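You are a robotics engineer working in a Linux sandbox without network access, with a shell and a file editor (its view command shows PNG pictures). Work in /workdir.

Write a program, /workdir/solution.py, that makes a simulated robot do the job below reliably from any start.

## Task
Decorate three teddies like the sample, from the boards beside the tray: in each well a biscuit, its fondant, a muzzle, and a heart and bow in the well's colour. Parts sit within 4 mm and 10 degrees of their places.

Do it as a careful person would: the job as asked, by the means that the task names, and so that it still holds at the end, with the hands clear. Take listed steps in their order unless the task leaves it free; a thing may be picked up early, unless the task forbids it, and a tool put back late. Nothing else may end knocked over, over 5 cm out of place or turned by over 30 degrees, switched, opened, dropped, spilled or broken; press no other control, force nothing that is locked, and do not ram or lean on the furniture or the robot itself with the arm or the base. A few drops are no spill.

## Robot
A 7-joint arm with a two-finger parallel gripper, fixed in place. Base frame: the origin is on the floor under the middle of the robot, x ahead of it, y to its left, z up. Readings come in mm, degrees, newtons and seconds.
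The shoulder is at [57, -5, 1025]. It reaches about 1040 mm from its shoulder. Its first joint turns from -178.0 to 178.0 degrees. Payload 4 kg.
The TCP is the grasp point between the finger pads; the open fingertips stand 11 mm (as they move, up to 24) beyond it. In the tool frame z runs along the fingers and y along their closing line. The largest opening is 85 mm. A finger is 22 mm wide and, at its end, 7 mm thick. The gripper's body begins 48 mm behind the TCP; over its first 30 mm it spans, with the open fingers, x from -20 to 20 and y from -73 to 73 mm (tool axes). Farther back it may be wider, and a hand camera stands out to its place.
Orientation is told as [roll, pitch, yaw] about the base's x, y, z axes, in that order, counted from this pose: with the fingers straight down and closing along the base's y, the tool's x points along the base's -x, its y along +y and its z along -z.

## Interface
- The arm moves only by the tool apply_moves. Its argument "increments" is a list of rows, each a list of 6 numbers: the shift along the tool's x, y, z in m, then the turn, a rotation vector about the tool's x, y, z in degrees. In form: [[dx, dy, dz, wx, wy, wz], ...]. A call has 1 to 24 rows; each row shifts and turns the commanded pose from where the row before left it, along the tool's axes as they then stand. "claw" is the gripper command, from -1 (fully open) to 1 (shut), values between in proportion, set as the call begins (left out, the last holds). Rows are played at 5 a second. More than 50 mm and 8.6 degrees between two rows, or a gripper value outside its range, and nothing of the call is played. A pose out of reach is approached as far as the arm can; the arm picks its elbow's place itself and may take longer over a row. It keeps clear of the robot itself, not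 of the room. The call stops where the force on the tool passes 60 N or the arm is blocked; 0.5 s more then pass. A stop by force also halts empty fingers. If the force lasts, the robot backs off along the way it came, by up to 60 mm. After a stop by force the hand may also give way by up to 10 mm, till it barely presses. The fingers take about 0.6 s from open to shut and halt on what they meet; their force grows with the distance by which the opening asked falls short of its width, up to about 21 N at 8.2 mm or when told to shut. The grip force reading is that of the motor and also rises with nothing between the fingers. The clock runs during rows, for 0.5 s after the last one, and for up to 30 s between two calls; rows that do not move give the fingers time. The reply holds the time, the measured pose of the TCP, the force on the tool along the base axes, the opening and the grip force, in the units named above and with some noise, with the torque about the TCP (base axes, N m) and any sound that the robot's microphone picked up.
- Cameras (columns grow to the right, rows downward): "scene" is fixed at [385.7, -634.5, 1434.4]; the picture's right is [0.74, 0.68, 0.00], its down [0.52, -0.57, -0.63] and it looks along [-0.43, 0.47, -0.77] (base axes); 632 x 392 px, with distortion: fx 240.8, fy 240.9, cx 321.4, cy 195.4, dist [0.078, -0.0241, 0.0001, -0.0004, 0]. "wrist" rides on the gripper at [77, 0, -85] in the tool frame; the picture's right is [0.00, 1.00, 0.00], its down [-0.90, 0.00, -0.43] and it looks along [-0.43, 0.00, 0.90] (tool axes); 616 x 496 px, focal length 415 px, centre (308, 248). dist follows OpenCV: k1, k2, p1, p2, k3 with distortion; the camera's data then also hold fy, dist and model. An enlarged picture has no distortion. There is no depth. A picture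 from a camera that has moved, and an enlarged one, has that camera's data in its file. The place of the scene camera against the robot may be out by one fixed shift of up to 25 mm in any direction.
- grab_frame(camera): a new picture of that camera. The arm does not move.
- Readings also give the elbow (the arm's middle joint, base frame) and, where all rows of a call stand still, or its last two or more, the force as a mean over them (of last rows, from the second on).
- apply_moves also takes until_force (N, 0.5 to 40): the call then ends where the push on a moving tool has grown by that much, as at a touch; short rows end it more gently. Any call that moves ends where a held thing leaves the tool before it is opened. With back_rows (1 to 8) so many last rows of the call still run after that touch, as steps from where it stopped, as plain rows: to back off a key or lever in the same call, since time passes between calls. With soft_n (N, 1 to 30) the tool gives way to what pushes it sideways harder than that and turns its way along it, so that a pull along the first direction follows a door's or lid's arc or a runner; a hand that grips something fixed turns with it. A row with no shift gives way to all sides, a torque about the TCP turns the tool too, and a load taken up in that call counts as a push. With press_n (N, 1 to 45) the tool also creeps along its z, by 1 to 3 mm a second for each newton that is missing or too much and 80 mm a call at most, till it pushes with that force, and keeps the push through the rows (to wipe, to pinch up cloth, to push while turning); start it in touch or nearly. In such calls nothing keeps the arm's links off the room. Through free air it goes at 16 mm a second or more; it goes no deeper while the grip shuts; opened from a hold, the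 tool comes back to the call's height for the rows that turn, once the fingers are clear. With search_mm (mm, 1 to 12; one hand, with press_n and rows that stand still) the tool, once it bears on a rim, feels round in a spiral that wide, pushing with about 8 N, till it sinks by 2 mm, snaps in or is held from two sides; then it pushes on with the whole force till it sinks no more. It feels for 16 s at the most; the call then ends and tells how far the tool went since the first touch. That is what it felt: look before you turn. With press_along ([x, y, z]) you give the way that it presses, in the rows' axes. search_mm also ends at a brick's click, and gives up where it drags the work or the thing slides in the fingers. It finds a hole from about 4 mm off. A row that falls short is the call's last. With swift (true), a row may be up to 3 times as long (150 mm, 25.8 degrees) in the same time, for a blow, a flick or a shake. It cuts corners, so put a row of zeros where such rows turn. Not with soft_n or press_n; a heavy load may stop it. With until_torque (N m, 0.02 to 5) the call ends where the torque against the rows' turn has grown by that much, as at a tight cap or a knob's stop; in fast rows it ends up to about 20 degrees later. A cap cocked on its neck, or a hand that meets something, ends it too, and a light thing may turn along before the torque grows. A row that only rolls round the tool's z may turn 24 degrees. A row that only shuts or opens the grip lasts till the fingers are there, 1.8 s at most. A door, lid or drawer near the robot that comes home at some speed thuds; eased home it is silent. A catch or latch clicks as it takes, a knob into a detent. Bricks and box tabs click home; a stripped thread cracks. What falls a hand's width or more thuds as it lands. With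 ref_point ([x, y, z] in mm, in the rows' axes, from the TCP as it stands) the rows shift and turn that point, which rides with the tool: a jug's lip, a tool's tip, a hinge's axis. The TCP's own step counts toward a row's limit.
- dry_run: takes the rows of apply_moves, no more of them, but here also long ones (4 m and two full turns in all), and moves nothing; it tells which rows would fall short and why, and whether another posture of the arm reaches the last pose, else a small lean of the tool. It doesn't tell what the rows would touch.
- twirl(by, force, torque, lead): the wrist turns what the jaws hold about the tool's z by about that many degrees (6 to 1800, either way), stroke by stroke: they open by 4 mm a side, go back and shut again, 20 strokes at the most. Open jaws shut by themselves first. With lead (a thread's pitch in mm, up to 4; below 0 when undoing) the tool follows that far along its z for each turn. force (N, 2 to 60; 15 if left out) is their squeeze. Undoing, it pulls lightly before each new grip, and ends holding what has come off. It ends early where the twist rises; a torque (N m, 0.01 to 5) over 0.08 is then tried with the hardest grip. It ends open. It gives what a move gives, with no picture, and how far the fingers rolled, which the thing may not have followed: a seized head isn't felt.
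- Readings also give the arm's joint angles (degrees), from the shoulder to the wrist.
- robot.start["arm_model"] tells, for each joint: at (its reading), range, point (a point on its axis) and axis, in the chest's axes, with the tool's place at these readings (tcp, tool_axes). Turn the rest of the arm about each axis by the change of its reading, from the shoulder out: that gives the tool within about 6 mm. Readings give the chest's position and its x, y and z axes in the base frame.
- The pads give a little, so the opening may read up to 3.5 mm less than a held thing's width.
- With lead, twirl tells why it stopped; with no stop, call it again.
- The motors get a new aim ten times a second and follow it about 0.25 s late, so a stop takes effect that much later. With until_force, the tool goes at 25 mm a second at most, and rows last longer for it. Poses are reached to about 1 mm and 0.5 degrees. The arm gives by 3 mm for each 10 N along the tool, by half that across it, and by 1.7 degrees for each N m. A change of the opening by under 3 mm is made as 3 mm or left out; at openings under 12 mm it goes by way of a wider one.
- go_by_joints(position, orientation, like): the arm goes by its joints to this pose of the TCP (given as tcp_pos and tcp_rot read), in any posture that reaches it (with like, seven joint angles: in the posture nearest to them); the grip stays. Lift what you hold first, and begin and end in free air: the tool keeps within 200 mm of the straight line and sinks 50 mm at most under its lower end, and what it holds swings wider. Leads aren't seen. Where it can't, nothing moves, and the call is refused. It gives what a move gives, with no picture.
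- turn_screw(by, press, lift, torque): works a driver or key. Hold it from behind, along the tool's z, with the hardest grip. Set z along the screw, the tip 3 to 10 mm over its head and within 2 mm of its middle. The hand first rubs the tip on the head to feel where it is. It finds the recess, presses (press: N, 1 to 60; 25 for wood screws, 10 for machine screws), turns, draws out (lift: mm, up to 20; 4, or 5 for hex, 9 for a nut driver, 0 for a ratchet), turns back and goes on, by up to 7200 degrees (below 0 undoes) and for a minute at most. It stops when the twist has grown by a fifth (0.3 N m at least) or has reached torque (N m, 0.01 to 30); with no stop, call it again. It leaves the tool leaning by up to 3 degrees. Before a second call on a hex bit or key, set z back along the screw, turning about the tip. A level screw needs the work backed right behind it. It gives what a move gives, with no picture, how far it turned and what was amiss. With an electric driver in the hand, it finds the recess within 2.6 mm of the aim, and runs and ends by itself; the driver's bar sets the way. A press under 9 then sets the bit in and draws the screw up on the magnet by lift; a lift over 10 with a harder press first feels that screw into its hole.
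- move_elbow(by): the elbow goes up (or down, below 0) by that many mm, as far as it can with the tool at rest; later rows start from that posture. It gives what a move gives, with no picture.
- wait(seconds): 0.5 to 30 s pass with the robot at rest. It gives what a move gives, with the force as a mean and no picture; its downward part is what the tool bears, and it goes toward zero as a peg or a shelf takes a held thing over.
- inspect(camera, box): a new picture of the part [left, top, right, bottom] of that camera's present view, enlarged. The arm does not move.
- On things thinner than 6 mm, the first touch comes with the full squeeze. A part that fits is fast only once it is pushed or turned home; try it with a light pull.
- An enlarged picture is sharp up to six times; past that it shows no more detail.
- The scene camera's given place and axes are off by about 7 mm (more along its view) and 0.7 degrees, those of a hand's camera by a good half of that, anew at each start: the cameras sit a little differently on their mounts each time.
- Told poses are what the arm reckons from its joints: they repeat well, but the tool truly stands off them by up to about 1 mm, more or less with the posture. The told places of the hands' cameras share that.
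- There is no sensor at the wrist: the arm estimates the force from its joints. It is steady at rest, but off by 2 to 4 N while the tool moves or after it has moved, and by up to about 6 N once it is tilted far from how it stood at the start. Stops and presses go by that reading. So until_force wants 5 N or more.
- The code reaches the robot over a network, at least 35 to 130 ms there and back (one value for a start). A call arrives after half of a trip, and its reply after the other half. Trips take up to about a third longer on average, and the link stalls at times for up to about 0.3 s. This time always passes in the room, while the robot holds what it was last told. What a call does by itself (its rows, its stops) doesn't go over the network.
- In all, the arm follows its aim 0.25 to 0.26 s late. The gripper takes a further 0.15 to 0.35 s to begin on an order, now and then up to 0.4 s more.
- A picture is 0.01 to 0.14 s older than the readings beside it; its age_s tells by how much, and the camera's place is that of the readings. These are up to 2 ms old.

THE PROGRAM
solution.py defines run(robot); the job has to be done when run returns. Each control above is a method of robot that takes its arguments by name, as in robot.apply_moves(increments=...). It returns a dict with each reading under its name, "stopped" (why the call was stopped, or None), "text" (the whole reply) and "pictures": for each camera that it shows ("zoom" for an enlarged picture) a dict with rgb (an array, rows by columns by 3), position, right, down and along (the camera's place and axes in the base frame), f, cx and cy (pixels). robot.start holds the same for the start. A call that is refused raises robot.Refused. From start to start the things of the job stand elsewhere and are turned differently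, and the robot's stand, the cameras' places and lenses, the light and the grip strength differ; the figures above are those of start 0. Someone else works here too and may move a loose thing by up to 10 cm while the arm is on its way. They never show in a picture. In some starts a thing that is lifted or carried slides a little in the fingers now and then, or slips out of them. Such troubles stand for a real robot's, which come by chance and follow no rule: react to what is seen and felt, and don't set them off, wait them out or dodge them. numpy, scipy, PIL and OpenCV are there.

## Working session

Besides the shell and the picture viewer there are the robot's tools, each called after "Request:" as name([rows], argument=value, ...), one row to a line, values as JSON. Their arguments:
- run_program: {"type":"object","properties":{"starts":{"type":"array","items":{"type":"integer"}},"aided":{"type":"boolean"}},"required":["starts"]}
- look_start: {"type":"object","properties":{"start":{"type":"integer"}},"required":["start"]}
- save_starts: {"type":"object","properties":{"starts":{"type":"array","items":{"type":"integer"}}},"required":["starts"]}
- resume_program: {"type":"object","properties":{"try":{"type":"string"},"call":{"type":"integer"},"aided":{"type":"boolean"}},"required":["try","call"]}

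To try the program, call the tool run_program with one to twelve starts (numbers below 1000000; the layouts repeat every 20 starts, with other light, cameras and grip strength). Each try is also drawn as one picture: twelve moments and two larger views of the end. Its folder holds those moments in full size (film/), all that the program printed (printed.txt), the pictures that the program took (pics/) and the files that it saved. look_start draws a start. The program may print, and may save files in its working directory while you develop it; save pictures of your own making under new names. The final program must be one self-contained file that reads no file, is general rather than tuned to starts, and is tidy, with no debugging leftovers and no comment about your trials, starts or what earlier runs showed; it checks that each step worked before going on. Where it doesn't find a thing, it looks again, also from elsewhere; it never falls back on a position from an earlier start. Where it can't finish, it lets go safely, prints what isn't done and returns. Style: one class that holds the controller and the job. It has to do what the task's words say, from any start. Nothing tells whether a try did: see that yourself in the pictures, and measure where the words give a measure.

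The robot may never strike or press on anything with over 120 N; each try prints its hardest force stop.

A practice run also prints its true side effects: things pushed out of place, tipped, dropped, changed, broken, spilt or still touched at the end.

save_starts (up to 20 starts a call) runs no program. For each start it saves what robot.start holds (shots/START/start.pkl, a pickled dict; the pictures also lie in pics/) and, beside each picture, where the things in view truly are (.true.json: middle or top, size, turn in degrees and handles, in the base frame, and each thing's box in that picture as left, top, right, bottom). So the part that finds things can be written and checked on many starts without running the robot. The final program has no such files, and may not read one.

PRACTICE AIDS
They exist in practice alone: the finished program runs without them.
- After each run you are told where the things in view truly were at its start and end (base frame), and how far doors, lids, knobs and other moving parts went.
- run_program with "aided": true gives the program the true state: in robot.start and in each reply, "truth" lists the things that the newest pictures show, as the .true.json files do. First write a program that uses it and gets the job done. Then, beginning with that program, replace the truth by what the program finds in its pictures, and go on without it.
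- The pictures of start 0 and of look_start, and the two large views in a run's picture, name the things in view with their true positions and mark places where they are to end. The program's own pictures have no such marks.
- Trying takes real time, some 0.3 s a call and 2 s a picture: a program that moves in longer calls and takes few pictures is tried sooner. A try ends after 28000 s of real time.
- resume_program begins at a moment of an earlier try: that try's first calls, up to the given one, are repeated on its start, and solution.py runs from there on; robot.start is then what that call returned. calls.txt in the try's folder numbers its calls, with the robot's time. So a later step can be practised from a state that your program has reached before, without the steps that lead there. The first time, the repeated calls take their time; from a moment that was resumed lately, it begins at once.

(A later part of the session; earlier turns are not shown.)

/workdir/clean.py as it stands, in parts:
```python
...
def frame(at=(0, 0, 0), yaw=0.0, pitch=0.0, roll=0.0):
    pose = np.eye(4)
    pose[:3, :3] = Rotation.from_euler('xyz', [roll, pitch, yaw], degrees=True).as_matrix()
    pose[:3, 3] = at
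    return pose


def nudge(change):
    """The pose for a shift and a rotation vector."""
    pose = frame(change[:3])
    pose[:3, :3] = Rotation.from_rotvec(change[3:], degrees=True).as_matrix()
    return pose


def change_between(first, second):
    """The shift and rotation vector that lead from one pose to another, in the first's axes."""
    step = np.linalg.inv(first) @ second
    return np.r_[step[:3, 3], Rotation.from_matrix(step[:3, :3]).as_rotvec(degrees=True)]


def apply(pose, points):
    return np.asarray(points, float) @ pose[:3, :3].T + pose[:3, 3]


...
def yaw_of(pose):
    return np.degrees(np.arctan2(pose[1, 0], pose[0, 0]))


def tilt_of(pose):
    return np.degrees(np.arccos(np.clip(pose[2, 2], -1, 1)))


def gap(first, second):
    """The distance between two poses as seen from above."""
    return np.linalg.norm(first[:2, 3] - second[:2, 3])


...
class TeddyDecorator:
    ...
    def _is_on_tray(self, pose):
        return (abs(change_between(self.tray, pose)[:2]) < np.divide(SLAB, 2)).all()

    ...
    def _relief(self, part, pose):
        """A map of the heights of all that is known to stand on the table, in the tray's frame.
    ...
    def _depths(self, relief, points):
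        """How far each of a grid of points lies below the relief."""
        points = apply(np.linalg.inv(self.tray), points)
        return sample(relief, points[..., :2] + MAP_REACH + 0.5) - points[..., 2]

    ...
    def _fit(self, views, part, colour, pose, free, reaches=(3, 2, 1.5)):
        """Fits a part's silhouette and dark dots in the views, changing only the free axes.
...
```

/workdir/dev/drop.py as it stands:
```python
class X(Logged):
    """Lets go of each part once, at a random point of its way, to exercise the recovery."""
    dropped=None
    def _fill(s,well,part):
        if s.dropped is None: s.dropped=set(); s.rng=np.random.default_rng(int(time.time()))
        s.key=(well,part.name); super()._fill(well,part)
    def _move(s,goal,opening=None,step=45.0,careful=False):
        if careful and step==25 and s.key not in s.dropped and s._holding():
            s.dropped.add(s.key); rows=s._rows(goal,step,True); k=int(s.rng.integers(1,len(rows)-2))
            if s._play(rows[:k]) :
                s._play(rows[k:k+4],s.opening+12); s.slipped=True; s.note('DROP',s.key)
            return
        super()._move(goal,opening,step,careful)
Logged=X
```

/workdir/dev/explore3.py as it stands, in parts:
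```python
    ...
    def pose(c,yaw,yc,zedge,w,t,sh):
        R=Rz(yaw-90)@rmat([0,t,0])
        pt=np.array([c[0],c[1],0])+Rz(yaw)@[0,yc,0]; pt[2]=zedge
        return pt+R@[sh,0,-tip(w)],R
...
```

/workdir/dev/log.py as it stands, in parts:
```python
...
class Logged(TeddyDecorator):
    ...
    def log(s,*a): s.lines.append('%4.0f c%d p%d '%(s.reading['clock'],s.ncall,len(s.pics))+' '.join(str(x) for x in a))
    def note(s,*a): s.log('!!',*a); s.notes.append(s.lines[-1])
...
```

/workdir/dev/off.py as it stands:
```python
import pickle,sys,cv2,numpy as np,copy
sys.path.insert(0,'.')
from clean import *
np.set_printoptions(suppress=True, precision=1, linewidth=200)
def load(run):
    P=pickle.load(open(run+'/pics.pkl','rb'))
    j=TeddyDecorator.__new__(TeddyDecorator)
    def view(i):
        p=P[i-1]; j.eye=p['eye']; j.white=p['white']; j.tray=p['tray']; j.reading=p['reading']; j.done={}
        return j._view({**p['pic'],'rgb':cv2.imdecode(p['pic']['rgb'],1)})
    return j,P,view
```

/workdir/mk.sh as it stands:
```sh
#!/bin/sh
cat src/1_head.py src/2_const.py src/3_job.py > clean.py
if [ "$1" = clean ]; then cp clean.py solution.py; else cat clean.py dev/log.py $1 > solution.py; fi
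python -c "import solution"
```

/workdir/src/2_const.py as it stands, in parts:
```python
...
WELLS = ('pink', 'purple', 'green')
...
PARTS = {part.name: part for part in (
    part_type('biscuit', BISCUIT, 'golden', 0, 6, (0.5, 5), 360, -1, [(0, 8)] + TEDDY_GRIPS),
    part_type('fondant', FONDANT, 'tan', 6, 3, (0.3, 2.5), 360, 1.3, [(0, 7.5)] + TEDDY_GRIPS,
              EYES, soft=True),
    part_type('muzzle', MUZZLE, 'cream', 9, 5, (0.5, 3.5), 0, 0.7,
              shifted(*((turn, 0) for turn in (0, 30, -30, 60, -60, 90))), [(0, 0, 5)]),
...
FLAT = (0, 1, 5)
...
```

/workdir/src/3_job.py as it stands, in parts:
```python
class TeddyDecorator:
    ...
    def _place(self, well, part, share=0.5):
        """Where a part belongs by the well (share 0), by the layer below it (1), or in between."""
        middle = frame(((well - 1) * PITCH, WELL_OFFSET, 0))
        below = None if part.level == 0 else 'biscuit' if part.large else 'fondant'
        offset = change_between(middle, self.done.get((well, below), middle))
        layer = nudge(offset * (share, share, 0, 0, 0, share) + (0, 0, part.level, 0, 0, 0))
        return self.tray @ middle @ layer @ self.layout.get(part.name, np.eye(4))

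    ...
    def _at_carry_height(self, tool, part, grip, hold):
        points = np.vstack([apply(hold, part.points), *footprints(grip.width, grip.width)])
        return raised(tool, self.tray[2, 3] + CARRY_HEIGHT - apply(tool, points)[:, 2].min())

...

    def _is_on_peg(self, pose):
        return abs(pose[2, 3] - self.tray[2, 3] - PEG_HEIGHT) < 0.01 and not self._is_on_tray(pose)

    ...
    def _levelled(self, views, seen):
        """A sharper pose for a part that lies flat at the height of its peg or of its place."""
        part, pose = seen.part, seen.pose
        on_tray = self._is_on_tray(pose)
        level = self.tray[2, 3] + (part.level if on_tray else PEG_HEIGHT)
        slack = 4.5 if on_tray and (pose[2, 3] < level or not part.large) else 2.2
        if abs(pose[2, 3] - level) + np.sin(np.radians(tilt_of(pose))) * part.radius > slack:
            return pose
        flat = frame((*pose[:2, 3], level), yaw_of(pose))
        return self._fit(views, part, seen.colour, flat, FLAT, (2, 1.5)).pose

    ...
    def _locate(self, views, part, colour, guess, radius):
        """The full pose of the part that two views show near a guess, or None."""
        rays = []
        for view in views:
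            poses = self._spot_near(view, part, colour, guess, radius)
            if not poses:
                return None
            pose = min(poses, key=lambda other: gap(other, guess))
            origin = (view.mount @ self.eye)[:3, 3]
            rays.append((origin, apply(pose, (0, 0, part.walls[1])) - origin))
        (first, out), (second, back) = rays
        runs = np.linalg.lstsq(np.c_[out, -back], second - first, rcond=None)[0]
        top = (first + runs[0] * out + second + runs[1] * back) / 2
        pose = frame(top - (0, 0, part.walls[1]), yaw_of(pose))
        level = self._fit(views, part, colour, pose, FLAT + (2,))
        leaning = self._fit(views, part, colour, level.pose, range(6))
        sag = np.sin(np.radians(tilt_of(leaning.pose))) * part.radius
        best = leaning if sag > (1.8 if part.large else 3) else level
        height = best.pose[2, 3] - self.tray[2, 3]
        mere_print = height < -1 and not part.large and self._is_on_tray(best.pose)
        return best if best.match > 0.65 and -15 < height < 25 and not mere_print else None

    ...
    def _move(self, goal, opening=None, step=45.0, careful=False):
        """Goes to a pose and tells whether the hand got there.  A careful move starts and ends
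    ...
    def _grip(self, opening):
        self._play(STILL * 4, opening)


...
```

```bash
cd /workdir && cat > dev/fh4.py <<'E'
import sys,re,glob; sys.path.insert(0,'dev')
from off import *
R={}
for f in sorted(glob.glob('runs/02[5-9]*/log.txt')+glob.glob('runs/04*/log.txt')):
    L=open(f).read().splitlines(); j=None; n=0
    for i,l in enumerate(L[:-1]):
        m=re.search(r'p(\d+) +locate (fondant|biscuit) \((\S+) (\S+) (\S+) y(\S+) t(\S+)\) m (\S+)',l)
        t=re.search(r'measure \S+ \S+ \(\S+ \S+ (\S+) y\S+ t(\S+)\) true\(\S+ \S+ z(\d+)-(\d+) y\S+ t(\d+)',L[i+1])
        if not(m and t) or int(t[5])>6: continue
        if j is None: j,P,view=load(f[:-8])
        k=int(m[1]); j.tray=P[k-1]['tray']; g=frame([float(x) for x in m.groups()[2:5]],float(m[6])); x,y,_=change_between(j.tray,g)[:3]
        off=np.hypot(x-86*np.clip(round(x/86),-1,1),y-4); part=PARTS[m[2]]
        where='well' if off<6 else 'tray' if j._is_on_tray(g) else 'peg' if t[3]=='762' else 'ground'
        key=(m[2],where,int(t[5]))
        if len(R.get(key,[]))>=25 or (key[2]==0 and where in('well','peg') and (i%5)): continue
        V=[view(k-1),view(k)]
        a=j._fit(V,part,part.colour,g,FLAT+(2,)); b=j._fit(V,part,part.colour,a.pose,range(6))
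        R.setdefault(key,[]).append(round(float(tilt_of(b.pose)),1))
for k in sorted(R): print(k,sorted(R[k]))
E
python dev/fh4.py
```

```text
('biscuit', 'ground', 0) [0.8, 1.2, 1.5]
('biscuit', 'ground', 6) [5.0]
('biscuit', 'peg', 0) [0.4, 0.5, 0.6, 0.8, 0.8, 0.9, 1.0, 1.1, 1.1, 1.1, 1.2, 1.6, 1.6]
('biscuit', 'tray', 0) [0.5, 0.6, 0.7, 0.8, 0.8, 0.9, 1.0, 1.0, 1.1, 1.2]
('biscuit', 'tray', 6) [4.9]
('biscuit', 'well', 0) [0.4, 0.5, 0.8, 0.8, 0.9, 1.1, 1.1, 1.2, 1.3, 1.3, 1.6, 1.6]
('biscuit', 'well', 2) [2.2]
('fondant', 'ground', 0) [0.8, 1.0, 1.3, 4.7, 4.7, 4.8, 4.8, 4.9, 4.9, 4.9, 4.9, 4.9, 5.0, 5.0, 5.0, 5.0, 5.0, 5.0, 5.1, 5.1, 5.1, 5.1, 5.1, 5.4, 5.5]
('fondant', 'ground', 6) [6.1]
('fondant', 'peg', 0) [0.5, 0.6, 0.6, 0.7, 0.7, 0.7, 0.9, 0.9, 0.9, 1.0, 1.0, 1.0, 1.1, 1.1, 1.2, 1.3, 1.5]
('fondant', 'tray', 0) [0.1, 0.5, 0.5, 0.6, 0.7, 0.8, 0.9, 0.9, 0.9, 1.0, 1.0, 1.1, 1.2, 1.2, 1.2, 1.3, 1.4, 4.2]
('fondant', 'tray', 3) [0.2, 0.3, 0.3, 1.8, 2.1, 2.1, 2.1, 2.4, 2.7, 3.2]
('fondant', 'tray', 4) [3.7, 4.0, 4.1]
('fondant', 'tray', 5) [4.2, 5.0]
('fondant', 'tray', 6) [5.0, 6.2, 6.7, 8.0]
('fondant', 'well', 0) [0.3, 0.4, 0.6, 0.7, 0.8, 0.8, 0.9, 1.0, 1.0, 1.1, 1.2, 1.2, 1.2, 1.2, 1.3, 1.3, 1.3, 1.4, 1.4, 1.4, 1.5, 1.5, 1.9, 1.9, 2.6]
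('fondant', 'well', 1) [3.3]
('fondant', 'well', 4) [3.3, 3.5, 3.5, 3.6, 3.6, 3.6, 3.6, 3.7, 3.9, 3.9, 3.9, 4.0, 4.0, 4.1, 4.1, 4.1, 4.2, 4.2, 4.3, 4.4]
('fondant', 'well', 5) [3.5, 3.6, 3.6, 3.6, 3.6, 3.6, 4.0, 4.0, 4.1, 4.1, 4.1, 4.1, 4.2, 4.2, 4.2, 4.2, 4.3, 4.3, 4.4, 4.4, 4.4, 4.9, 5.0, 5.0, 5.1]
('fondant', 'well', 6) [4.3, 4.7, 4.7, 4.8, 4.8, 4.9, 4.9, 4.9, 4.9, 4.9, 4.9, 5.0, 5.0, 5.1, 5.1, 5.2, 5.2, 5.2, 5.3, 5.3, 5.5, 6.2, 6.8, 7.0, 8.3]
```

```bash
cd /workdir && cat > dev/fh5.py <<'E'
import sys,re,glob; sys.path.insert(0,'dev')
from off import *
from scipy.optimize import linprog
def rest(j,part,pose):
    flat = frame((*pose[:2, 3], j.tray[2, 3]), yaw_of(pose))
    points = (part.points-2.5*part.normals) * np.linspace(0.2, 1, 8)[:, None, None]
    heights = j._depths(j._relief(part, pose), apply(flat, points)).ravel()
    rows = np.c_[np.ones(len(heights)), points.reshape(-1, 3)[:, :2]]
    z, a, b = linprog((1, 0, -2), -rows, -heights, bounds=(None, None)).x
    return flat @ nudge((0, 0, z, np.degrees(b), -np.degrees(a), 0))
def tv(T): return '%+.1f %+.1f'%tuple(np.degrees(T[2,:2]))
seen=set()
for f in sorted(glob.glob('runs/02[2-9]*/log.txt')+glob.glob('runs/0[34]*/log.txt')):
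    L=open(f).read().splitlines(); j=None; n=0
    for i,l in enumerate(L[:-1]):
        m=re.search(r'p(\d+) +locate (fondant) \((\S+) (\S+) (\S+) y(\S+) t(\S+)\) m (\S+)',l)
        t=re.search(r'measure \S+ \S+ \(\S+ \S+ (\S+) y\S+ t(\S+)\) true\(\S+ \S+ z(\d+)-(\d+) y\S+ t(\d+)',L[i+1])
        if not(m and t) or t[3]=='762' and t[5]=='0': continue
        if j is None: j,P,view=load(f[:-8])
        k=int(m[1]); j.tray=P[k-1]['tray']; g=frame([float(x) for x in m.groups()[2:5]],float(m[6])); x,y,_=change_between(j.tray,g)[:3]
        off=np.hypot(x-86*np.clip(round(x/86),-1,1),y-4); part=PARTS[m[2]]
        key=(f,round(x/8),round(y/8),t[5])
        if off<6 or not j._is_on_tray(g) or key in seen: continue
        seen.add(key); V=[view(k-1),view(k)]; j.done=P[k-1]['done']; j.pegs=[]; j.layout={}
        a=j._fit(V,part,part.colour,g,FLAT+(2,)); b=j._fit(V,part,part.colour,a.pose,range(6)); r=rest(j,part,b.pose)
        print(f[5:-8],k,'at %.0f %.0f'%(x,y),'| true z %.1f t%s'%((int(t[3])+int(t[4]))/2-1.7,t[5]),'| seen z %.1f %s'%(b.pose[2,3],tv(b.pose)),'| rest z %.1f %s'%(r[2,3],tv(r)))
E
python dev/fh5.py
```

```text
025_start114 43 at 11 44 | true z 757.8 t15 | seen z 757.8 -1.6 -14.1 | rest z 758.0 -0.2 -16.5
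025_start115 43 at -42 10 | true z 760.8 t3 | seen z 760.8 -0.2 -2.1 | rest z 760.8 +0.1 -3.0
025_start116 59 at 98 7 | true z 760.8 t0 | seen z 761.3 -0.8 +0.5 | rest z 761.3 +0.0 +0.0
025_start117 43 at -61 5 | true z 761.3 t0 | seen z 761.2 -0.7 +0.5 | rest z 761.3 +0.0 +0.0
025_start118 43 at 5 14 | true z 760.8 t0 | seen z 761.2 -0.3 +0.4 | rest z 761.3 +0.0 +0.0
025_start118 161 at 80 8 | true z 760.8 t0 | seen z 761.6 -0.4 +0.5 | rest z 761.3 +0.0 +0.0
025_start119 50 at 36 11 | true z 760.8 t0 | seen z 761.1 -0.7 +0.6 | rest z 761.1 +0.0 +0.0
027_start114 44 at -41 24 | true z 760.3 t6 | seen z 760.3 -0.3 -5.0 | rest z 760.6 +0.2 -3.1
027_start114 52 at 90 45 | true z 757.8 t14 | seen z 758.2 -3.8 -11.8 | rest z 758.1 -3.6 -14.4
027_start114 60 at 107 14 | true z 760.8 t0 | seen z 761.4 -0.5 +0.7 | rest z 761.2 +0.0 +0.0
027_start117 46 at -48 7 | true z 760.8 t0 | seen z 761.9 -0.7 +1.0 | rest z 761.3 -0.0 +0.0
027_start117 54 at 42 8 | true z 760.8 t0 | seen z 761.7 -0.3 +1.1 | rest z 761.3 +0.0 +0.0
027_start117 118 at 44 5 | true z 763.8 t3 | seen z 765.2 +0.8 -1.6 | rest z 761.3 +0.0 +0.0
027_start120 43 at 74 -13 | true z 760.8 t0 | seen z 761.3 +0.4 +0.9 | rest z 761.2 +0.0 +0.0
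027_start121 46 at -22 11 | true z 760.8 t0 | seen z 761.6 +0.0 +0.5 | rest z 761.4 +0.0 +0.0
027_start122 46 at -31 23 | true z 759.8 t9 | seen z 760.7 +8.4 +0.4 | rest z 760.1 +9.6 +0.2
027_start122 405 at 81 -5 | true z 760.8 t0 | seen z 762.5 -0.1 +1.2 | rest z 761.5 +0.0 +0.0
027_start123 43 at -74 5 | true z 760.8 t0 | seen z 761.6 -0.8 +0.4 | rest z 761.5 +0.0 +0.0
027_start123 59 at 94 6 | true z 760.8 t0 | seen z 762.1 -0.5 +0.4 | rest z 761.5 +0.0 +0.0
028_start117 102 at 47 2 | true z 764.3 t3 | seen z 764.9 -0.5 -2.1 | rest z 761.5 +0.0 +0.0
028_start117 153 at 77 3 | true z 763.3 t5 | seen z 763.5 -5.0 -0.2 | rest z 761.5 +0.0 +0.0
028_start117 165 at 38 11 | true z 760.3 t3 | seen z 760.6 -0.9 -2.5 | rest z 761.5 +0.0 +0.0
028_start117 231 at -5 9 | true z 762.8 t6 | seen z 763.5 +7.8 -1.6 | rest z 761.5 +0.0 +0.0
028_start117 358 at 27 14 | true z 760.8 t13 | seen z 760.4 -12.3 -0.9 | rest z 761.3 -4.4 -0.3
028_start122 53 at 47 -1 | true z 762.8 t5 | seen z 764.5 -4.1 +0.6 | rest z 763.3 -4.1 -0.7
028_start124 57 at 45 -2 | true z 760.8 t0 | seen z 761.3 +0.6 +1.1 | rest z 761.0 +0.0 +0.0
028_start124 60 at 42 -3 | true z 760.8 t3 | seen z 760.9 +1.0 -2.2 | rest z 761.0 +0.0 +0.0
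043_start135 34 at 41 16 | true z 760.8 t0 | seen z 762.1 -0.6 +1.2 | rest z 761.1 -0.1 -2.0
043_start135 50 at 118 7 | true z 759.8 t12 | seen z 760.6 -12.0 -0.9 | rest z 760.6 -12.0 -2.0
043_start136 34 at 122 44 | true z 756.8 t12 | seen z 757.1 -9.7 -6.0 | rest z 758.1 -8.3 -7.4
043_start136 42 at 50 14 | true z 760.8 t0 | seen z 760.8 -0.0 +0.1 | rest z 761.5 +0.0 +0.0
043_start137 34 at -79 6 | true z 760.8 t0 | seen z 762.2 -0.8 +0.9 | rest z 761.3 +0.0 +0.0
043_start138 34 at 33 20 | true z 760.3 t4 | seen z 761.2 -3.7 -0.2 | rest z 760.9 -3.7 -0.8
043_start138 37 at 34 20 | true z 760.3 t4 | seen z 761.1 -4.0 -0.5 | rest z 761.1 -6.8 -7.3
043_start138 51 at 54 8 | true z 762.3 t3 | seen z 763.6 -3.2 +0.4 | rest z 761.6 +0.0 +0.0
```

```bash
cd /workdir && cat > dev/ed.py <<'E'
def edit(p,pairs):
    s=open(p).read()
    for a,b in pairs:
        assert s.count(a)==1,(s.count(a),a)
        s=s.replace(a,b)
    open(p,'w').write(s)
E
python - <<'E'
import sys; sys.path.insert(0,'dev')
from ed import edit
edit('src/3_job.py',[('''        best = leaning if sag > (1.8 if part.large else 3) else level
''','''        least_sag = 1.1 if self._is_astray(part, pose) else 1.8 if part.large else 3
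        best = leaning if sag > least_sag else level
'''),('''        if abs(pose[2, 3] - level) + np.sin(np.radians(tilt_of(pose))) * part.radius > slack:
            return pose
''','''        sag = np.sin(np.radians(tilt_of(pose))) * part.radius
        if abs(pose[2, 3] - level) + sag > slack or (sag > 1 and self._is_astray(part, pose)):
            return pose
'''),('''    def _is_on_peg(self, pose):
''','''    def _is_astray(self, part, pose):
        """Whether a teddy lies on the tray but in no well, where it is likely to lean."""
        in_well = any(gap(pose, self._place(well, part)) < 8 for well in range(len(WELLS)))
        return part.large and self._is_on_tray(pose) and not in_well

    def _is_on_peg(self, pose):
''')])
E
cat > dev/bridge.py <<'E'
class X(Logged):
    """Lets go of the first fondant again and again between two biscuits; no decorations."""
    left=5
    def _is_due(s,well,part): return part.large and super()._is_due(well,part) and (part.name=='biscuit' or well==0)
    def _missing(s): return [m for m in super()._missing() if m.startswith(('bis','fondant in the pink'))]
    def _put(s,seen,place,grip,hold):
        part=seen.part; r=np.random.default_rng(int(time.time()*1000))
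        if part.name=='biscuit' or not s.left: return super()._put(seen,place,grip,hold)
        s.left-=1; spot=s.tray@frame((r.choice([-43,43])+r.uniform(-14,14),r.uniform(-5,24),0),r.uniform(-8,8))
        s._move(s._at_carry_height(spot@np.linalg.inv(hold),part,grip,hold),step=25,careful=True)
        s._grip(grip.width+8); s.note('DROP',s.left); return False
    def score(s): pass
Logged=X
E
./mk.sh dev/bridge.py
```

```text
(no output)
```

Request:
run_program(starts=[138,140,141,142], aided=true)

```text
start 138: the program ran to its end; ended at 313 s after 210 calls; force stops 0; side effects: none; picture: runs/044_start138/film.png
truly, at the start (base frame, mm): teddy tray middle [497.0, 394.0, 754.0], turned -48.0 degrees; bare teddy biscuit middle [182.0, 692.0, 765.0], turned -34.0 degrees; fondant teddy cover middle [676.0, 243.0, 764.0], turned -55.0 degrees; sugar muzzle middle [195.0, 566.0, 764.0], turned -34.0 degrees; tummy heart middle [692.0, 80.0, 764.0], turned -55.0 degrees; sugar bow middle [598.0, 160.0, 765.0], turned -55.0 degrees; bare teddy biscuit middle [250.0, 646.0, 765.0], turned -34.0 degrees; fondant teddy cover middle [724.0, 176.0, 764.0], turned -55.0 degrees; sugar muzzle middle [233.0, 541.0, 764.0], turned -34.0 degrees; tummy heart middle [599.0, 210.0, 764.0], turned -55.0 degrees; sugar bow middle [644.0, 95.0, 765.0], turned -55.0 degrees; bare teddy biscuit middle [318.0, 600.0, 765.0], turned -34.0 degrees; fondant teddy cover middle [771.0, 109.0, 764.0], turned -55.0 degrees; sugar muzzle middle [270.0, 515.0, 764.0], turned -34.0 degrees; tummy heart middle [645.0, 145.0, 764.0], turned -55.0 degrees; sugar bow middle [690.0, 30.0, 764.0], turned -55.0 degrees
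truly, at the end (base frame, mm): teddy tray middle [498.0, 394.0, 754.0], turned -48.0 degrees; bare teddy biscuit middle [444.0, 462.0, 758.0], turned -48.0 degrees; fondant teddy cover middle [442.0, 461.0, 763.0], turned -50.0 degrees; sugar muzzle middle [195.0, 566.0, 764.0], turned -34.0 degrees; tummy heart middle [692.0, 80.0, 764.0], turned -55.0 degrees; sugar bow middle [598.0, 160.0, 765.0], turned -55.0 degrees; bare teddy biscuit middle [500.0, 397.0, 758.0], turned -50.0 degrees; fondant teddy cover middle [724.0, 176.0, 764.0], turned -55.0 degrees; sugar muzzle middle [233.0, 541.0, 764.0], turned -34.0 degrees; tummy heart middle [599.0, 210.0, 764.0], turned -55.0 degrees; sugar bow middle [644.0, 95.0, 765.0], turned -55.0 degrees; bare teddy biscuit middle [558.0, 333.0, 758.0], turned -48.0 degrees; fondant teddy cover middle [771.0, 109.0, 764.0], turned -55.0 degrees; sugar muzzle middle [270.0, 515.0, 764.0], turned -34.0 degrees; tummy heart middle [645.0, 145.0, 764.0], turned -55.0 degrees; sugar bow middle [690.0, 30.0, 764.0], turned -55.0 degrees
All three teddies are decorated.
cpu 26 pics 57 notes 9 slips 0

start 140: the program ran to its end; ended at 336 s after 225 calls; force stops 0; side effects: none; picture: runs/044_start140/film.png
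truly, at the start (base frame, mm): teddy tray middle [463.0, 505.0, 754.0], turned -38.0 degrees; bare teddy biscuit middle [195.0, 785.0, 765.0], turned -45.0 degrees; fondant teddy cover middle [612.0, 364.0, 764.0], turned -43.0 degrees; tummy heart middle [661.0, 208.0, 764.0], turned -43.0 degrees; sugar bow middle [553.0, 267.0, 765.0], turned -43.0 degrees; bare teddy biscuit middle [253.0, 727.0, 765.0], turned -45.0 degrees; fondant teddy cover middle [673.0, 309.0, 764.0], turned -43.0 degrees; tummy heart middle [544.0, 316.0, 764.0], turned -43.0 degrees; sugar bow middle [612.0, 213.0, 765.0], turned -43.0 degrees; bare teddy biscuit middle [311.0, 669.0, 765.0], turned -45.0 degrees; fondant teddy cover middle [733.0, 253.0, 764.0], turned -43.0 degrees; tummy heart middle [602.0, 262.0, 764.0], turned -43.0 degrees; sugar bow middle [671.0, 159.0, 764.0], turned -43.0 degrees
truly, at the end (base frame, mm): teddy tray middle [387.0, 451.0, 754.0], turned -37.0 degrees; bare teddy biscuit middle [389.0, 454.0, 758.0], turned -39.0 degrees; fondant teddy cover middle [320.0, 508.0, 763.0], turned -38.0 degrees; bare teddy biscuit middle [457.0, 402.0, 758.0], turned -38.0 degrees; fondant teddy cover middle [673.0, 309.0, 764.0], turned -43.0 degrees; sugar muzzle middle [216.0, 627.0, 764.0], turned -45.0 degrees; bare teddy biscuit middle [321.0, 507.0, 758.0], turned -38.0 degrees; fondant teddy cover middle [733.0, 253.0, 764.0], turned -43.0 degrees; sugar muzzle middle [248.0, 595.0, 764.0], turned -45.0 degrees; biscuit board middle [216.0, 690.0, 756.0], turned -45.0 degrees; sample teddy middle [129.0, 716.0, 763.0], turned -45.0 degrees; fondant bear middle [309.0, 826.0, 758.0]; rolling pin middle [643.0, 558.0, 763.0], turned 170.0 degrees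; heart cutter middle [530.0, 812.0, 760.0], turned -45.0 degrees; fondant bear middle [260.0, 872.0, 758.0]; fondant heart middle [656.0, 711.0, 759.0]
truly, parts that move: pink gift box lid turns from 0 (shut) to 125 (open) degrees: -0 at the start, -0 to -0 on the way, -0 at the end; kitchen scale tare button slides from 0 (shut) to 2 (open) mm: -0 at the start, -0 to -0 on the way, -0 at the end
All three teddies are decorated.
cpu 29 pics 64 notes 5 slips 0

start 141: the program ran to its end; ended at 277 s after 183 calls; force stops 0; side effects: none; picture: runs/044_start141/film.png
truly, at the start (base frame, mm): teddy tray middle [463.0, 442.0, 754.0], turned -53.0 degrees; bare teddy biscuit middle [180.0, 729.0, 765.0], turned -49.0 degrees; fondant teddy cover middle [613.0, 294.0, 764.0], turned -45.0 degrees; tummy heart middle [655.0, 135.0, 764.0], turned -45.0 degrees; sugar bow middle [549.0, 199.0, 765.0], turned -45.0 degrees; bare teddy biscuit middle [234.0, 668.0, 765.0], turned -49.0 degrees; fondant teddy cover middle [671.0, 235.0, 764.0], turned -45.0 degrees; tummy heart middle [542.0, 249.0, 764.0], turned -45.0 degrees; sugar bow middle [606.0, 142.0, 765.0], turned -45.0 degrees; bare teddy biscuit middle [288.0, 606.0, 765.0], turned -49.0 degrees; fondant teddy cover middle [729.0, 177.0, 764.0], turned -45.0 degrees; tummy heart middle [599.0, 192.0, 764.0], turned -45.0 degrees; sugar bow middle [662.0, 86.0, 764.0], turned -45.0 degrees; drying board middle [634.0, 199.0, 756.0], turned -45.0 degrees
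truly, at the end (base frame, mm): teddy tray middle [463.0, 442.0, 754.0], turned -53.0 degrees; bare teddy biscuit middle [415.0, 513.0, 758.0], turned -54.0 degrees; fondant teddy cover middle [416.0, 514.0, 763.0], turned -53.0 degrees; sugar muzzle middle [161.0, 604.0, 764.0], turned -49.0 degrees; tummy heart middle [655.0, 135.0, 764.0], turned -45.0 degrees; sugar bow middle [549.0, 199.0, 765.0], turned -45.0 degrees; bare teddy biscuit middle [467.0, 445.0, 758.0], turned -53.0 degrees; fondant teddy cover middle [671.0, 235.0, 764.0], turned -45.0 degrees; sugar muzzle middle [190.0, 570.0, 764.0], turned -49.0 degrees; tummy heart middle [542.0, 249.0, 764.0], turned -45.0 degrees; sugar bow middle [606.0, 142.0, 765.0], turned -45.0 degrees; bare teddy biscuit middle [519.0, 376.0, 758.0], turned -53.0 degrees; fondant teddy cover middle [729.0, 177.0, 764.0], turned -45.0 degrees; tummy heart middle [599.0, 192.0, 764.0], turned -45.0 degrees; sugar bow middle [662.0, 86.0, 764.0], turned -45.0 degrees; rolling pin middle [643.0, 487.0, 763.0], turned 170.0 degrees
truly, parts that move: kitchen scale tare button slides from 0 (shut) to 2 (open) mm: -0 at the start, -0 to -0 on the way, -0 at the end
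All three teddies are decorated.
cpu 24 pics 51 notes 5 slips 0

start 142: the program ran to its end; ended at 306 s after 189 calls; force stops 0; side effects: none; picture: runs/044_start142/film.png
truly, at the start (base frame, mm): teddy tray middle [465.0, 310.0, 754.0], turned -55.0 degrees; bare teddy biscuit middle [203.0, 611.0, 765.0], turned -39.0 degrees; fondant teddy cover middle [655.0, 192.0, 764.0], turned -47.0 degrees; sugar muzzle middle [205.0, 484.0, 764.0], turned -39.0 degrees; tummy heart middle [692.0, 33.0, 764.0], turned -47.0 degrees; sugar bow middle [588.0, 99.0, 765.0], turned -47.0 degrees; bare teddy biscuit middle [266.0, 560.0, 765.0], turned -39.0 degrees; fondant teddy cover middle [711.0, 133.0, 764.0], turned -47.0 degrees; sugar muzzle middle [240.0, 456.0, 764.0], turned -39.0 degrees; tummy heart middle [582.0, 149.0, 764.0], turned -47.0 degrees; sugar bow middle [643.0, 41.0, 765.0], turned -47.0 degrees; bare teddy biscuit middle [330.0, 508.0, 765.0], turned -39.0 degrees; fondant teddy cover middle [767.0, 73.0, 764.0], turned -47.0 degrees; sugar muzzle middle [275.0, 428.0, 764.0], turned -39.0 degrees; tummy heart middle [637.0, 91.0, 764.0], turned -47.0 degrees; sugar bow middle [698.0, -17.0, 764.0], turned -47.0 degrees
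truly, at the end (base frame, mm): teddy tray middle [465.0, 310.0, 754.0], turned -55.0 degrees; bare teddy biscuit middle [419.0, 383.0, 758.0], turned -55.0 degrees; fondant teddy cover middle [420.0, 384.0, 763.0], turned -55.0 degrees; sugar muzzle middle [205.0, 484.0, 764.0], turned -39.0 degrees; bare teddy biscuit middle [469.0, 313.0, 758.0], turned -55.0 degrees; fondant teddy cover middle [711.0, 133.0, 764.0], turned -47.0 degrees; sugar muzzle middle [240.0, 456.0, 764.0], turned -39.0 degrees; tummy heart middle [582.0, 149.0, 764.0], turned -47.0 degrees; bare teddy biscuit middle [519.0, 242.0, 758.0], turned -56.0 degrees; fondant teddy cover middle [767.0, 73.0, 764.0], turned -47.0 degrees; sugar muzzle middle [275.0, 428.0, 764.0], turned -39.0 degrees; tummy heart middle [637.0, 91.0, 764.0], turned -47.0 degrees; biscuit board middle [233.0, 519.0, 756.0], turned -39.0 degrees; rolling pin middle [679.0, 381.0, 763.0], turned 170.0 degrees; fondant bear middle [344.0, 649.0, 758.0]; fondant heart middle [692.0, 534.0, 759.0]
truly, parts that move: kitchen scale tare button slides from 0 (shut) to 2 (open) mm: -0 at the start, -0 to -0 on the way, -0 at the end
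All three teddies are decorated.
cpu 25 pics 51 notes 6 slips 1
```

```bash
cd /workdir && python dev/digest.py runs/044_start1*; awk '/FILL 0 fondant/{f=1} f' runs/044_start138/log.txt | grep "measure\|choose\|grip ask\|stop\|failed f" | grep -v "put failed" | cut -c1-140
```

```text
== runs/044_start138
0 fondant: D p34(6,t0) g6/4.3 D p37(6,t0) g0/2.1 D p40(6,t0) g0/3.3 D p43(3,t4) g5/2.9 x p46(3,t3) g3/1.8 DRAG T x p49(-2,t11) g3/3.6 D p52(6,t0) g6/4.3 =1.2/-2
== runs/044_start140
0 fondant: D p47(6,t0) g6/4.3 D p50(1,t7) g3/4.3 D p53(6,t0) g3/4.1 D p56(6,t0) g0/3.3 D p59(6,t0) g0/2.6 =1.7/0
== runs/044_start141
0 fondant: D p34(3,t5) g3/4.2 D p37(6,t0) g6/4.3 D p40(6,t0) g0/2.6 D p43(6,t0) g6/4.0 D p46(6,t0) g6/4.3 =1.3/0
== runs/044_start142
2 biscuit: S =0.2/-1
0 fondant: D p34(-1,t9) g3/4.0 D p37(4,t3) g6/4.0 D p40(6,t0) g2/4.3 D p43(-1,t10) g3/4.3 D p46(4,t3) g6/4.3 =1.6/0
 151 c99 p31  measure fondant None (676.4 242.6 762.5 y-54.6 t0.0) true(676 243 z762-766 y-55 t0)  
 151 c99 p31   choose 0 tilt 0 overlap 4.3 twist 14
 158 c103 p31   grip ask 34.6 w 36.7 F 9.1 overlap 4.1
 170 c112 p34  measure fondant None (524.1 358.4 761.5 y-40.2 t0.0) true(524 359 z761-764 y-40 t0)  
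 170 c112 p34   choose 6 tilt 0 overlap 4.3 twist -78
 180 c117 p34   grip ask 47.5 w 50.0 F 11.8 overlap 3.5
 192 c126 p37  measure fondant None (474.1 440.0 761.2 y-47.1 t2.3) true(474 440 z761-764 y-47 t0)  
 192 c126 p37   choose 0 tilt 1 overlap 2.1 twist -4
 199 c130 p37   grip ask 34.6 w 37.3 F 10.5 overlap 2.2
 210 c139 p40  measure fondant None (525.5 362.6 761.7 y-48.9 t2.6) true(525 363 z761-764 y-49 t0)  
 210 c139 p40   choose 0 tilt 0 overlap 3.3 twist 3
 216 c143 p40   grip ask 34.6 w 37.3 F 13.6 overlap 3.2
 225 c152 p43  measure fondant None (543.1 362.5 761.3 y-48.9 t3.1) true(543 363 z758-766 y-49 t4)  
 225 c152 p43   choose 5 tilt 1 overlap 2.9 twist -48
 233 c156 p43   grip ask 60.3 w 60.5 F 0.5 overlap 1.3
 236 c158 p43 !!  pick failed fondant true(544 366 z758-766 y-47 t3)
 242 c164 p46  measure fondant None (544.3 365.5 760.8 y-47.4 t2.8) true(544 366 z758-766 y-47 t3)  
 242 c164 p46   choose 3 tilt 1 overlap 1.8 twist -83
 250 c167 p46 !! stop touch [547.8, 367.8, 788.6] 0.0
 255 c170 p46 !!  pick failed fondant true(563 377 z753-770 y-45 t11)
 262 c176 p49  measure fondant None (562.7 376.3 759.4 y-45.5 t9.6) true(563 377 z753-770 y-45 t11)  
 262 c176 p49   choose 3 tilt 1 overlap 3.6 twist -81
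 270 c180 p49   grip ask 49.9 w 52.4 F 9.2 overlap 3.1
 282 c189 p52  measure fondant None (530.1 360.0 761.1 y-52.8 t2.7) true(530 360 z761-765 y-53 t0)  
 282 c189 p52   choose 6 tilt 3 overlap 4.3 twist 90
 292 c193 p52   grip ask 47.5 w 49.7 F 10.3 overlap 4.0
 307 c204 p55  measure fondant 0 (442.0 461.5 761.5 y-50.5 t0.0) true(442 461 z761-765 y-50 t0) [-0.8 -0.9 -2.4] 
```

```bash
cd /workdir && sed -i 's/^            return$/            return False/; s/^        super()._move(goal,opening,step,careful)/        return super()._move(goal,opening,step,careful)/' dev/drop.py && tail -6 dev/drop.py && ./mk.sh dev/drop.py
```

```text
            s.dropped.add(s.key); rows=s._rows(goal,step,True); k=int(s.rng.integers(1,len(rows)-2))
            if s._play(rows[:k]) :
                s._play(rows[k:k+4],s.opening+12); s.slipped=True; s.note('DROP',s.key)
            return False
        return super()._move(goal,opening,step,careful)
Logged=X
```

Request:
run_program(starts=[150,151,152,153], aided=true)

```text
start 150: the program ran to its end; ended at 1132 s after 840 calls; force stops 0; side effects: none; picture: runs/045_start150/film.png
truly, at the start (base frame, mm): teddy tray middle [446.0, 383.0, 754.0], turned -43.0 degrees; bare teddy biscuit middle [191.0, 646.0, 765.0], turned -42.0 degrees; fondant teddy cover middle [601.0, 219.0, 764.0], turned -40.0 degrees; tummy heart middle [656.0, 65.0, 764.0], turned -40.0 degrees; sugar bow middle [545.0, 119.0, 765.0], turned -40.0 degrees; bare teddy biscuit middle [252.0, 591.0, 765.0], turned -42.0 degrees; fondant teddy cover middle [663.0, 166.0, 764.0], turned -40.0 degrees; tummy heart middle [534.0, 168.0, 764.0], turned -40.0 degrees; sugar bow middle [606.0, 68.0, 765.0], turned -40.0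 degrees; bare teddy biscuit middle [313.0, 536.0, 765.0], turned -42.0 degrees; fondant teddy cover middle [726.0, 113.0, 764.0], turned -40.0 degrees; tummy heart middle [595.0, 116.0, 764.0], turned -40.0 degrees; sugar bow middle [667.0, 16.0, 764.0], turned -40.0 degrees; drying board middle [630.0, 126.0, 756.0], turned -40.0 degrees
truly, at the end (base frame, mm): teddy tray middle [446.0, 383.0, 754.0], turned -43.0 degrees; bare teddy biscuit middle [385.0, 445.0, 758.0], turned -43.0 degrees; fondant teddy cover middle [387.0, 446.0, 763.0], turned -43.0 degrees; sugar muzzle middle [391.0, 451.0, 767.0], turned -41.0 degrees; tummy heart middle [375.0, 433.0, 767.0], turned -42.0 degrees; sugar bow middle [402.0, 460.0, 767.0], turned 137.0 degrees; bare teddy biscuit middle [448.0, 386.0, 758.0], turned -43.0 degrees; fondant teddy cover middle [450.0, 387.0, 763.0], turned -43.0 degrees; sugar muzzle middle [453.0, 391.0, 767.0], turned -148.0 degrees; tummy heart middle [439.0, 376.0, 767.0], turned -45.0 degrees; sugar bow middle [464.0, 402.0, 767.0], turned -42.0 degrees; bare teddy biscuit middle [512.0, 328.0, 758.0], turned -43.0 degrees; fondant teddy cover middle [511.0, 328.0, 763.0], turned -43.0 degrees; sugar muzzle middle [517.0, 331.0, 767.0], turned -43.0 degrees; tummy heart middle [500.0, 316.0, 767.0], turned -42.0 degrees; sugar bow middle [526.0, 343.0, 767.0], turned 134.0 degrees
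truly, parts that move: kitchen scale tare button slides from 0 (shut) to 2 (open) mm: -0 at the start, -0 to -0 on the way, -0 at the end; pink gift box lid turns from 0 (shut) to 125 (open) degrees: -0 at the start, -0 to -0 on the way, -0 at the end
All three teddies are decorated.
worst [1.8 3.  0. ] 
cpu 58 pics 195 notes 51 slips 0

start 151: the program ran to its end; ended at 1693 s after 1222 calls; force stops 0; side effects: td fondant0 broken; td fondant2 broken; picture: runs/045_start151/film.png
truly, at the start (base frame, mm): teddy tray middle [445.0, 336.0, 754.0], turned -46.0 degrees; bare teddy biscuit middle [161.0, 600.0, 765.0], turned -43.0 degrees; fondant teddy cover middle [573.0, 188.0, 764.0], turned -44.0 degrees; sugar muzzle middle [155.0, 474.0, 764.0], turned -43.0 degrees; tummy heart middle [618.0, 30.0, 764.0], turned -44.0 degrees; sugar bow middle [511.0, 92.0, 765.0], turned -44.0 degrees; bare teddy biscuit middle [221.0, 545.0, 765.0], turned -43.0 degrees; fondant teddy cover middle [632.0, 131.0, 764.0], turned -44.0 degrees; sugar muzzle middle [189.0, 443.0, 764.0], turned -43.0 degrees; tummy heart middle [503.0, 141.0, 764.0], turned -44.0 degrees; sugar bow middle [569.0, 37.0, 765.0], turned -44.0 degrees; bare teddy biscuit middle [281.0, 490.0, 765.0], turned -43.0 degrees; fondant teddy cover middle [691.0, 74.0, 764.0], turned -44.0 degrees; sugar muzzle middle [222.0, 413.0, 764.0], turned -43.0 degrees; tummy heart middle [561.0, 86.0, 764.0], turned -44.0 degrees; sugar bow middle [626.0, -19.0, 764.0], turned -44.0 degrees
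truly, at the end (base frame, mm): teddy tray middle [446.0, 338.0, 754.0], turned -46.0 degrees; bare teddy biscuit middle [389.0, 403.0, 758.0], turned -46.0 degrees; fondant teddy cover middle [463.0, 318.0, 763.0], turned -43.0 degrees; tummy heart middle [378.0, 392.0, 767.0], turned -46.0 degrees; sugar bow middle [405.0, 418.0, 767.0], turned -46.0 degrees; bare teddy biscuit middle [449.0, 341.0, 758.0], turned -46.0 degrees; fondant teddy cover middle [389.0, 403.0, 763.0], turned -46.0 degrees; tummy heart middle [503.0, 141.0, 764.0], turned -44.0 degrees; sugar bow middle [569.0, 37.0, 764.0], turned -44.0 degrees; bare teddy biscuit middle [508.0, 279.0, 758.0], turned -47.0 degrees; fondant teddy cover middle [448.0, 344.0, 765.0], turned -47.0 degrees; sugar muzzle middle [394.0, 407.0, 767.0], turned -46.0 degrees; tummy heart middle [561.0, 86.0, 764.0], turned -44.0 degrees; sugar bow middle [626.0, -19.0, 764.0], turned -44.0 degrees; rolling pin middle [608.0, 381.0, 763.0], turned 170.0 degrees; drying board middle [596.0, 94.0, 756.0], turned -44.0 degrees
truly, parts that move: kitchen scale tare button slides from 0 (shut) to 2 (open) mm: -0 at the start, -0 to -0 on the way, -0 at the end; pink gift box lid turns from 0 (shut) to 125 (open) degrees: -0 at the start, -0 to -0 on the way, -0 at the end
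Not done: fondant in the purple well, muzzle in the purple well, heart in the purple well, bow in the purple well, fondant in the green well, muzzle in the green well, heart in the green well, bow in the green well
worst [172.   3.   6.] fon1 3.5/1/6 fon2 60.1/3/0 muz1 85.8/0/0 muz2 171.8/0/0 hea1 86.1/0/0 hea2 127.3/2/0 bow1 86.0/0/0 bow2 172.0/0/0
cpu 145 pics 457 notes 69 slips 4

start 152: the program ran to its end; ended at 2443 s after 1896 calls; force stops 1, the hardest at 60 N; side effects: none; picture: runs/045_start152/film.png
truly, at the start (base frame, mm): teddy tray middle [447.0, 410.0, 754.0], turned -44.0 degrees; bare teddy biscuit middle [211.0, 691.0, 765.0], turned -43.0 degrees; fondant teddy cover middle [652.0, 258.0, 764.0], turned -48.0 degrees; tummy heart middle [687.0, 97.0, 764.0], turned -48.0 degrees; sugar bow middle [584.0, 166.0, 765.0], turned -48.0 degrees; bare teddy biscuit middle [271.0, 635.0, 765.0], turned -43.0 degrees; fondant teddy cover middle [708.0, 197.0, 764.0], turned -48.0 degrees; tummy heart middle [580.0, 216.0, 764.0], turned -48.0 degrees; sugar bow middle [638.0, 107.0, 765.0], turned -48.0 degrees; bare teddy biscuit middle [331.0, 579.0, 765.0], turned -43.0 degrees; fondant teddy cover middle [763.0, 136.0, 764.0], turned -48.0 degrees; tummy heart middle [633.0, 157.0, 764.0], turned -48.0 degrees; sugar bow middle [692.0, 48.0, 764.0], turned -48.0 degrees; drying board middle [669.0, 162.0, 756.0], turned -48.0 degrees; rolling pin middle [679.0, 451.0, 763.0], turned 170.0 degrees
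truly, at the end (base frame, mm): teddy tray middle [442.0, 413.0, 754.0], turned -45.0 degrees; bare teddy biscuit middle [385.0, 476.0, 758.0], turned -43.0 degrees; fondant teddy cover middle [385.0, 477.0, 763.0], turned -45.0 degrees; sugar muzzle middle [389.0, 482.0, 767.0], turned 92.0 degrees; tummy heart middle [374.0, 466.0, 767.0], turned -45.0 degrees; sugar bow middle [400.0, 493.0, 767.0], turned -47.0 degrees; bare teddy biscuit middle [445.0, 416.0, 758.0], turned -46.0 degrees; fondant teddy cover middle [445.0, 417.0, 763.0], turned -48.0 degrees; sugar muzzle middle [451.0, 420.0, 767.0], turned -32.0 degrees; tummy heart middle [434.0, 406.0, 767.0], turned -47.0 degrees; sugar bow middle [462.0, 433.0, 767.0], turned -46.0 degrees; bare teddy biscuit middle [506.0, 355.0, 758.0], turned -45.0 degrees; fondant teddy cover middle [505.0, 356.0, 762.0], turned -45.0 degrees; sugar muzzle middle [510.0, 361.0, 766.0], turned 150.0 degrees; tummy heart middle [495.0, 346.0, 766.0], turned -48.0 degrees; sugar bow middle [521.0, 371.0, 766.0], turned 135.0 degrees
truly, parts that move: pink gift box lid turns from 0 (shut) to 125 (open) degrees: -0 at the start, -0 to -0 on the way, -0 at the end; kitchen scale tare button slides from 0 (shut) to 2 (open) mm: -0 at the start, -0 to -0 on the way, -0 at the end
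All three teddies are decorated.
worst [2. 3. 0.] 
cpu 161 pics 558 notes 184 slips 5

start 153: the program ran to its end; ended at 1039 s after 767 calls; force stops 0; side effects: none; picture: runs/045_start153/film.png
truly, at the start (base frame, mm): teddy tray middle [479.0, 391.0, 754.0], turned -39.0 degrees; bare teddy biscuit middle [235.0, 669.0, 765.0], turned -48.0 degrees; fondant teddy cover middle [641.0, 269.0, 764.0], turned -45.0 degrees; sugar muzzle middle [217.0, 543.0, 764.0], turned -48.0 degrees; tummy heart middle [683.0, 110.0, 764.0], turned -45.0 degrees; sugar bow middle [577.0, 174.0, 765.0], turned -45.0 degrees; bare teddy biscuit middle [289.0, 607.0, 765.0], turned -48.0 degrees; fondant teddy cover middle [699.0, 211.0, 764.0], turned -45.0 degrees; sugar muzzle middle [247.0, 509.0, 764.0], turned -48.0 degrees; tummy heart middle [570.0, 223.0, 764.0], turned -45.0 degrees; sugar bow middle [634.0, 117.0, 765.0], turned -45.0 degrees; bare teddy biscuit middle [344.0, 546.0, 765.0], turned -48.0 degrees; fondant teddy cover middle [757.0, 153.0, 764.0], turned -45.0 degrees; sugar muzzle middle [277.0, 476.0, 764.0], turned -48.0 degrees; tummy heart middle [626.0, 167.0, 764.0], turned -45.0 degrees; sugar bow middle [690.0, 61.0, 764.0], turned -45.0 degrees
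truly, at the end (base frame, mm): teddy tray middle [479.0, 390.0, 754.0], turned -39.0 degrees; bare teddy biscuit middle [415.0, 447.0, 758.0], turned -39.0 degrees; fondant teddy cover middle [415.0, 448.0, 763.0], turned -38.0 degrees; sugar muzzle middle [419.0, 453.0, 767.0], turned -46.0 degrees; tummy heart middle [405.0, 435.0, 767.0], turned -43.0 degrees; sugar bow middle [429.0, 464.0, 767.0], turned -38.0 degrees; bare teddy biscuit middle [482.0, 394.0, 758.0], turned -38.0 degrees; fondant teddy cover middle [480.0, 395.0, 763.0], turned -38.0 degrees; sugar muzzle middle [484.0, 399.0, 767.0], turned -49.0 degrees; tummy heart middle [472.0, 383.0, 767.0], turned -38.0 degrees; sugar bow middle [495.0, 412.0, 767.0], turned 142.0 degrees; bare teddy biscuit middle [549.0, 341.0, 758.0], turned -39.0 degrees; fondant teddy cover middle [550.0, 340.0, 763.0], turned -38.0 degrees; sugar muzzle middle [556.0, 344.0, 767.0], turned 113.0 degrees; tummy heart middle [539.0, 328.0, 767.0], turned -38.0 degrees; sugar bow middle [563.0, 359.0, 767.0], turned -38.0 degrees
All three teddies are decorated.
worst [3.3 4.  0. ] fon1 2.4/1/0 muz2 3.3/0/0 bow2 2.6/1/0
cpu 55 pics 184 notes 45 slips 1
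```

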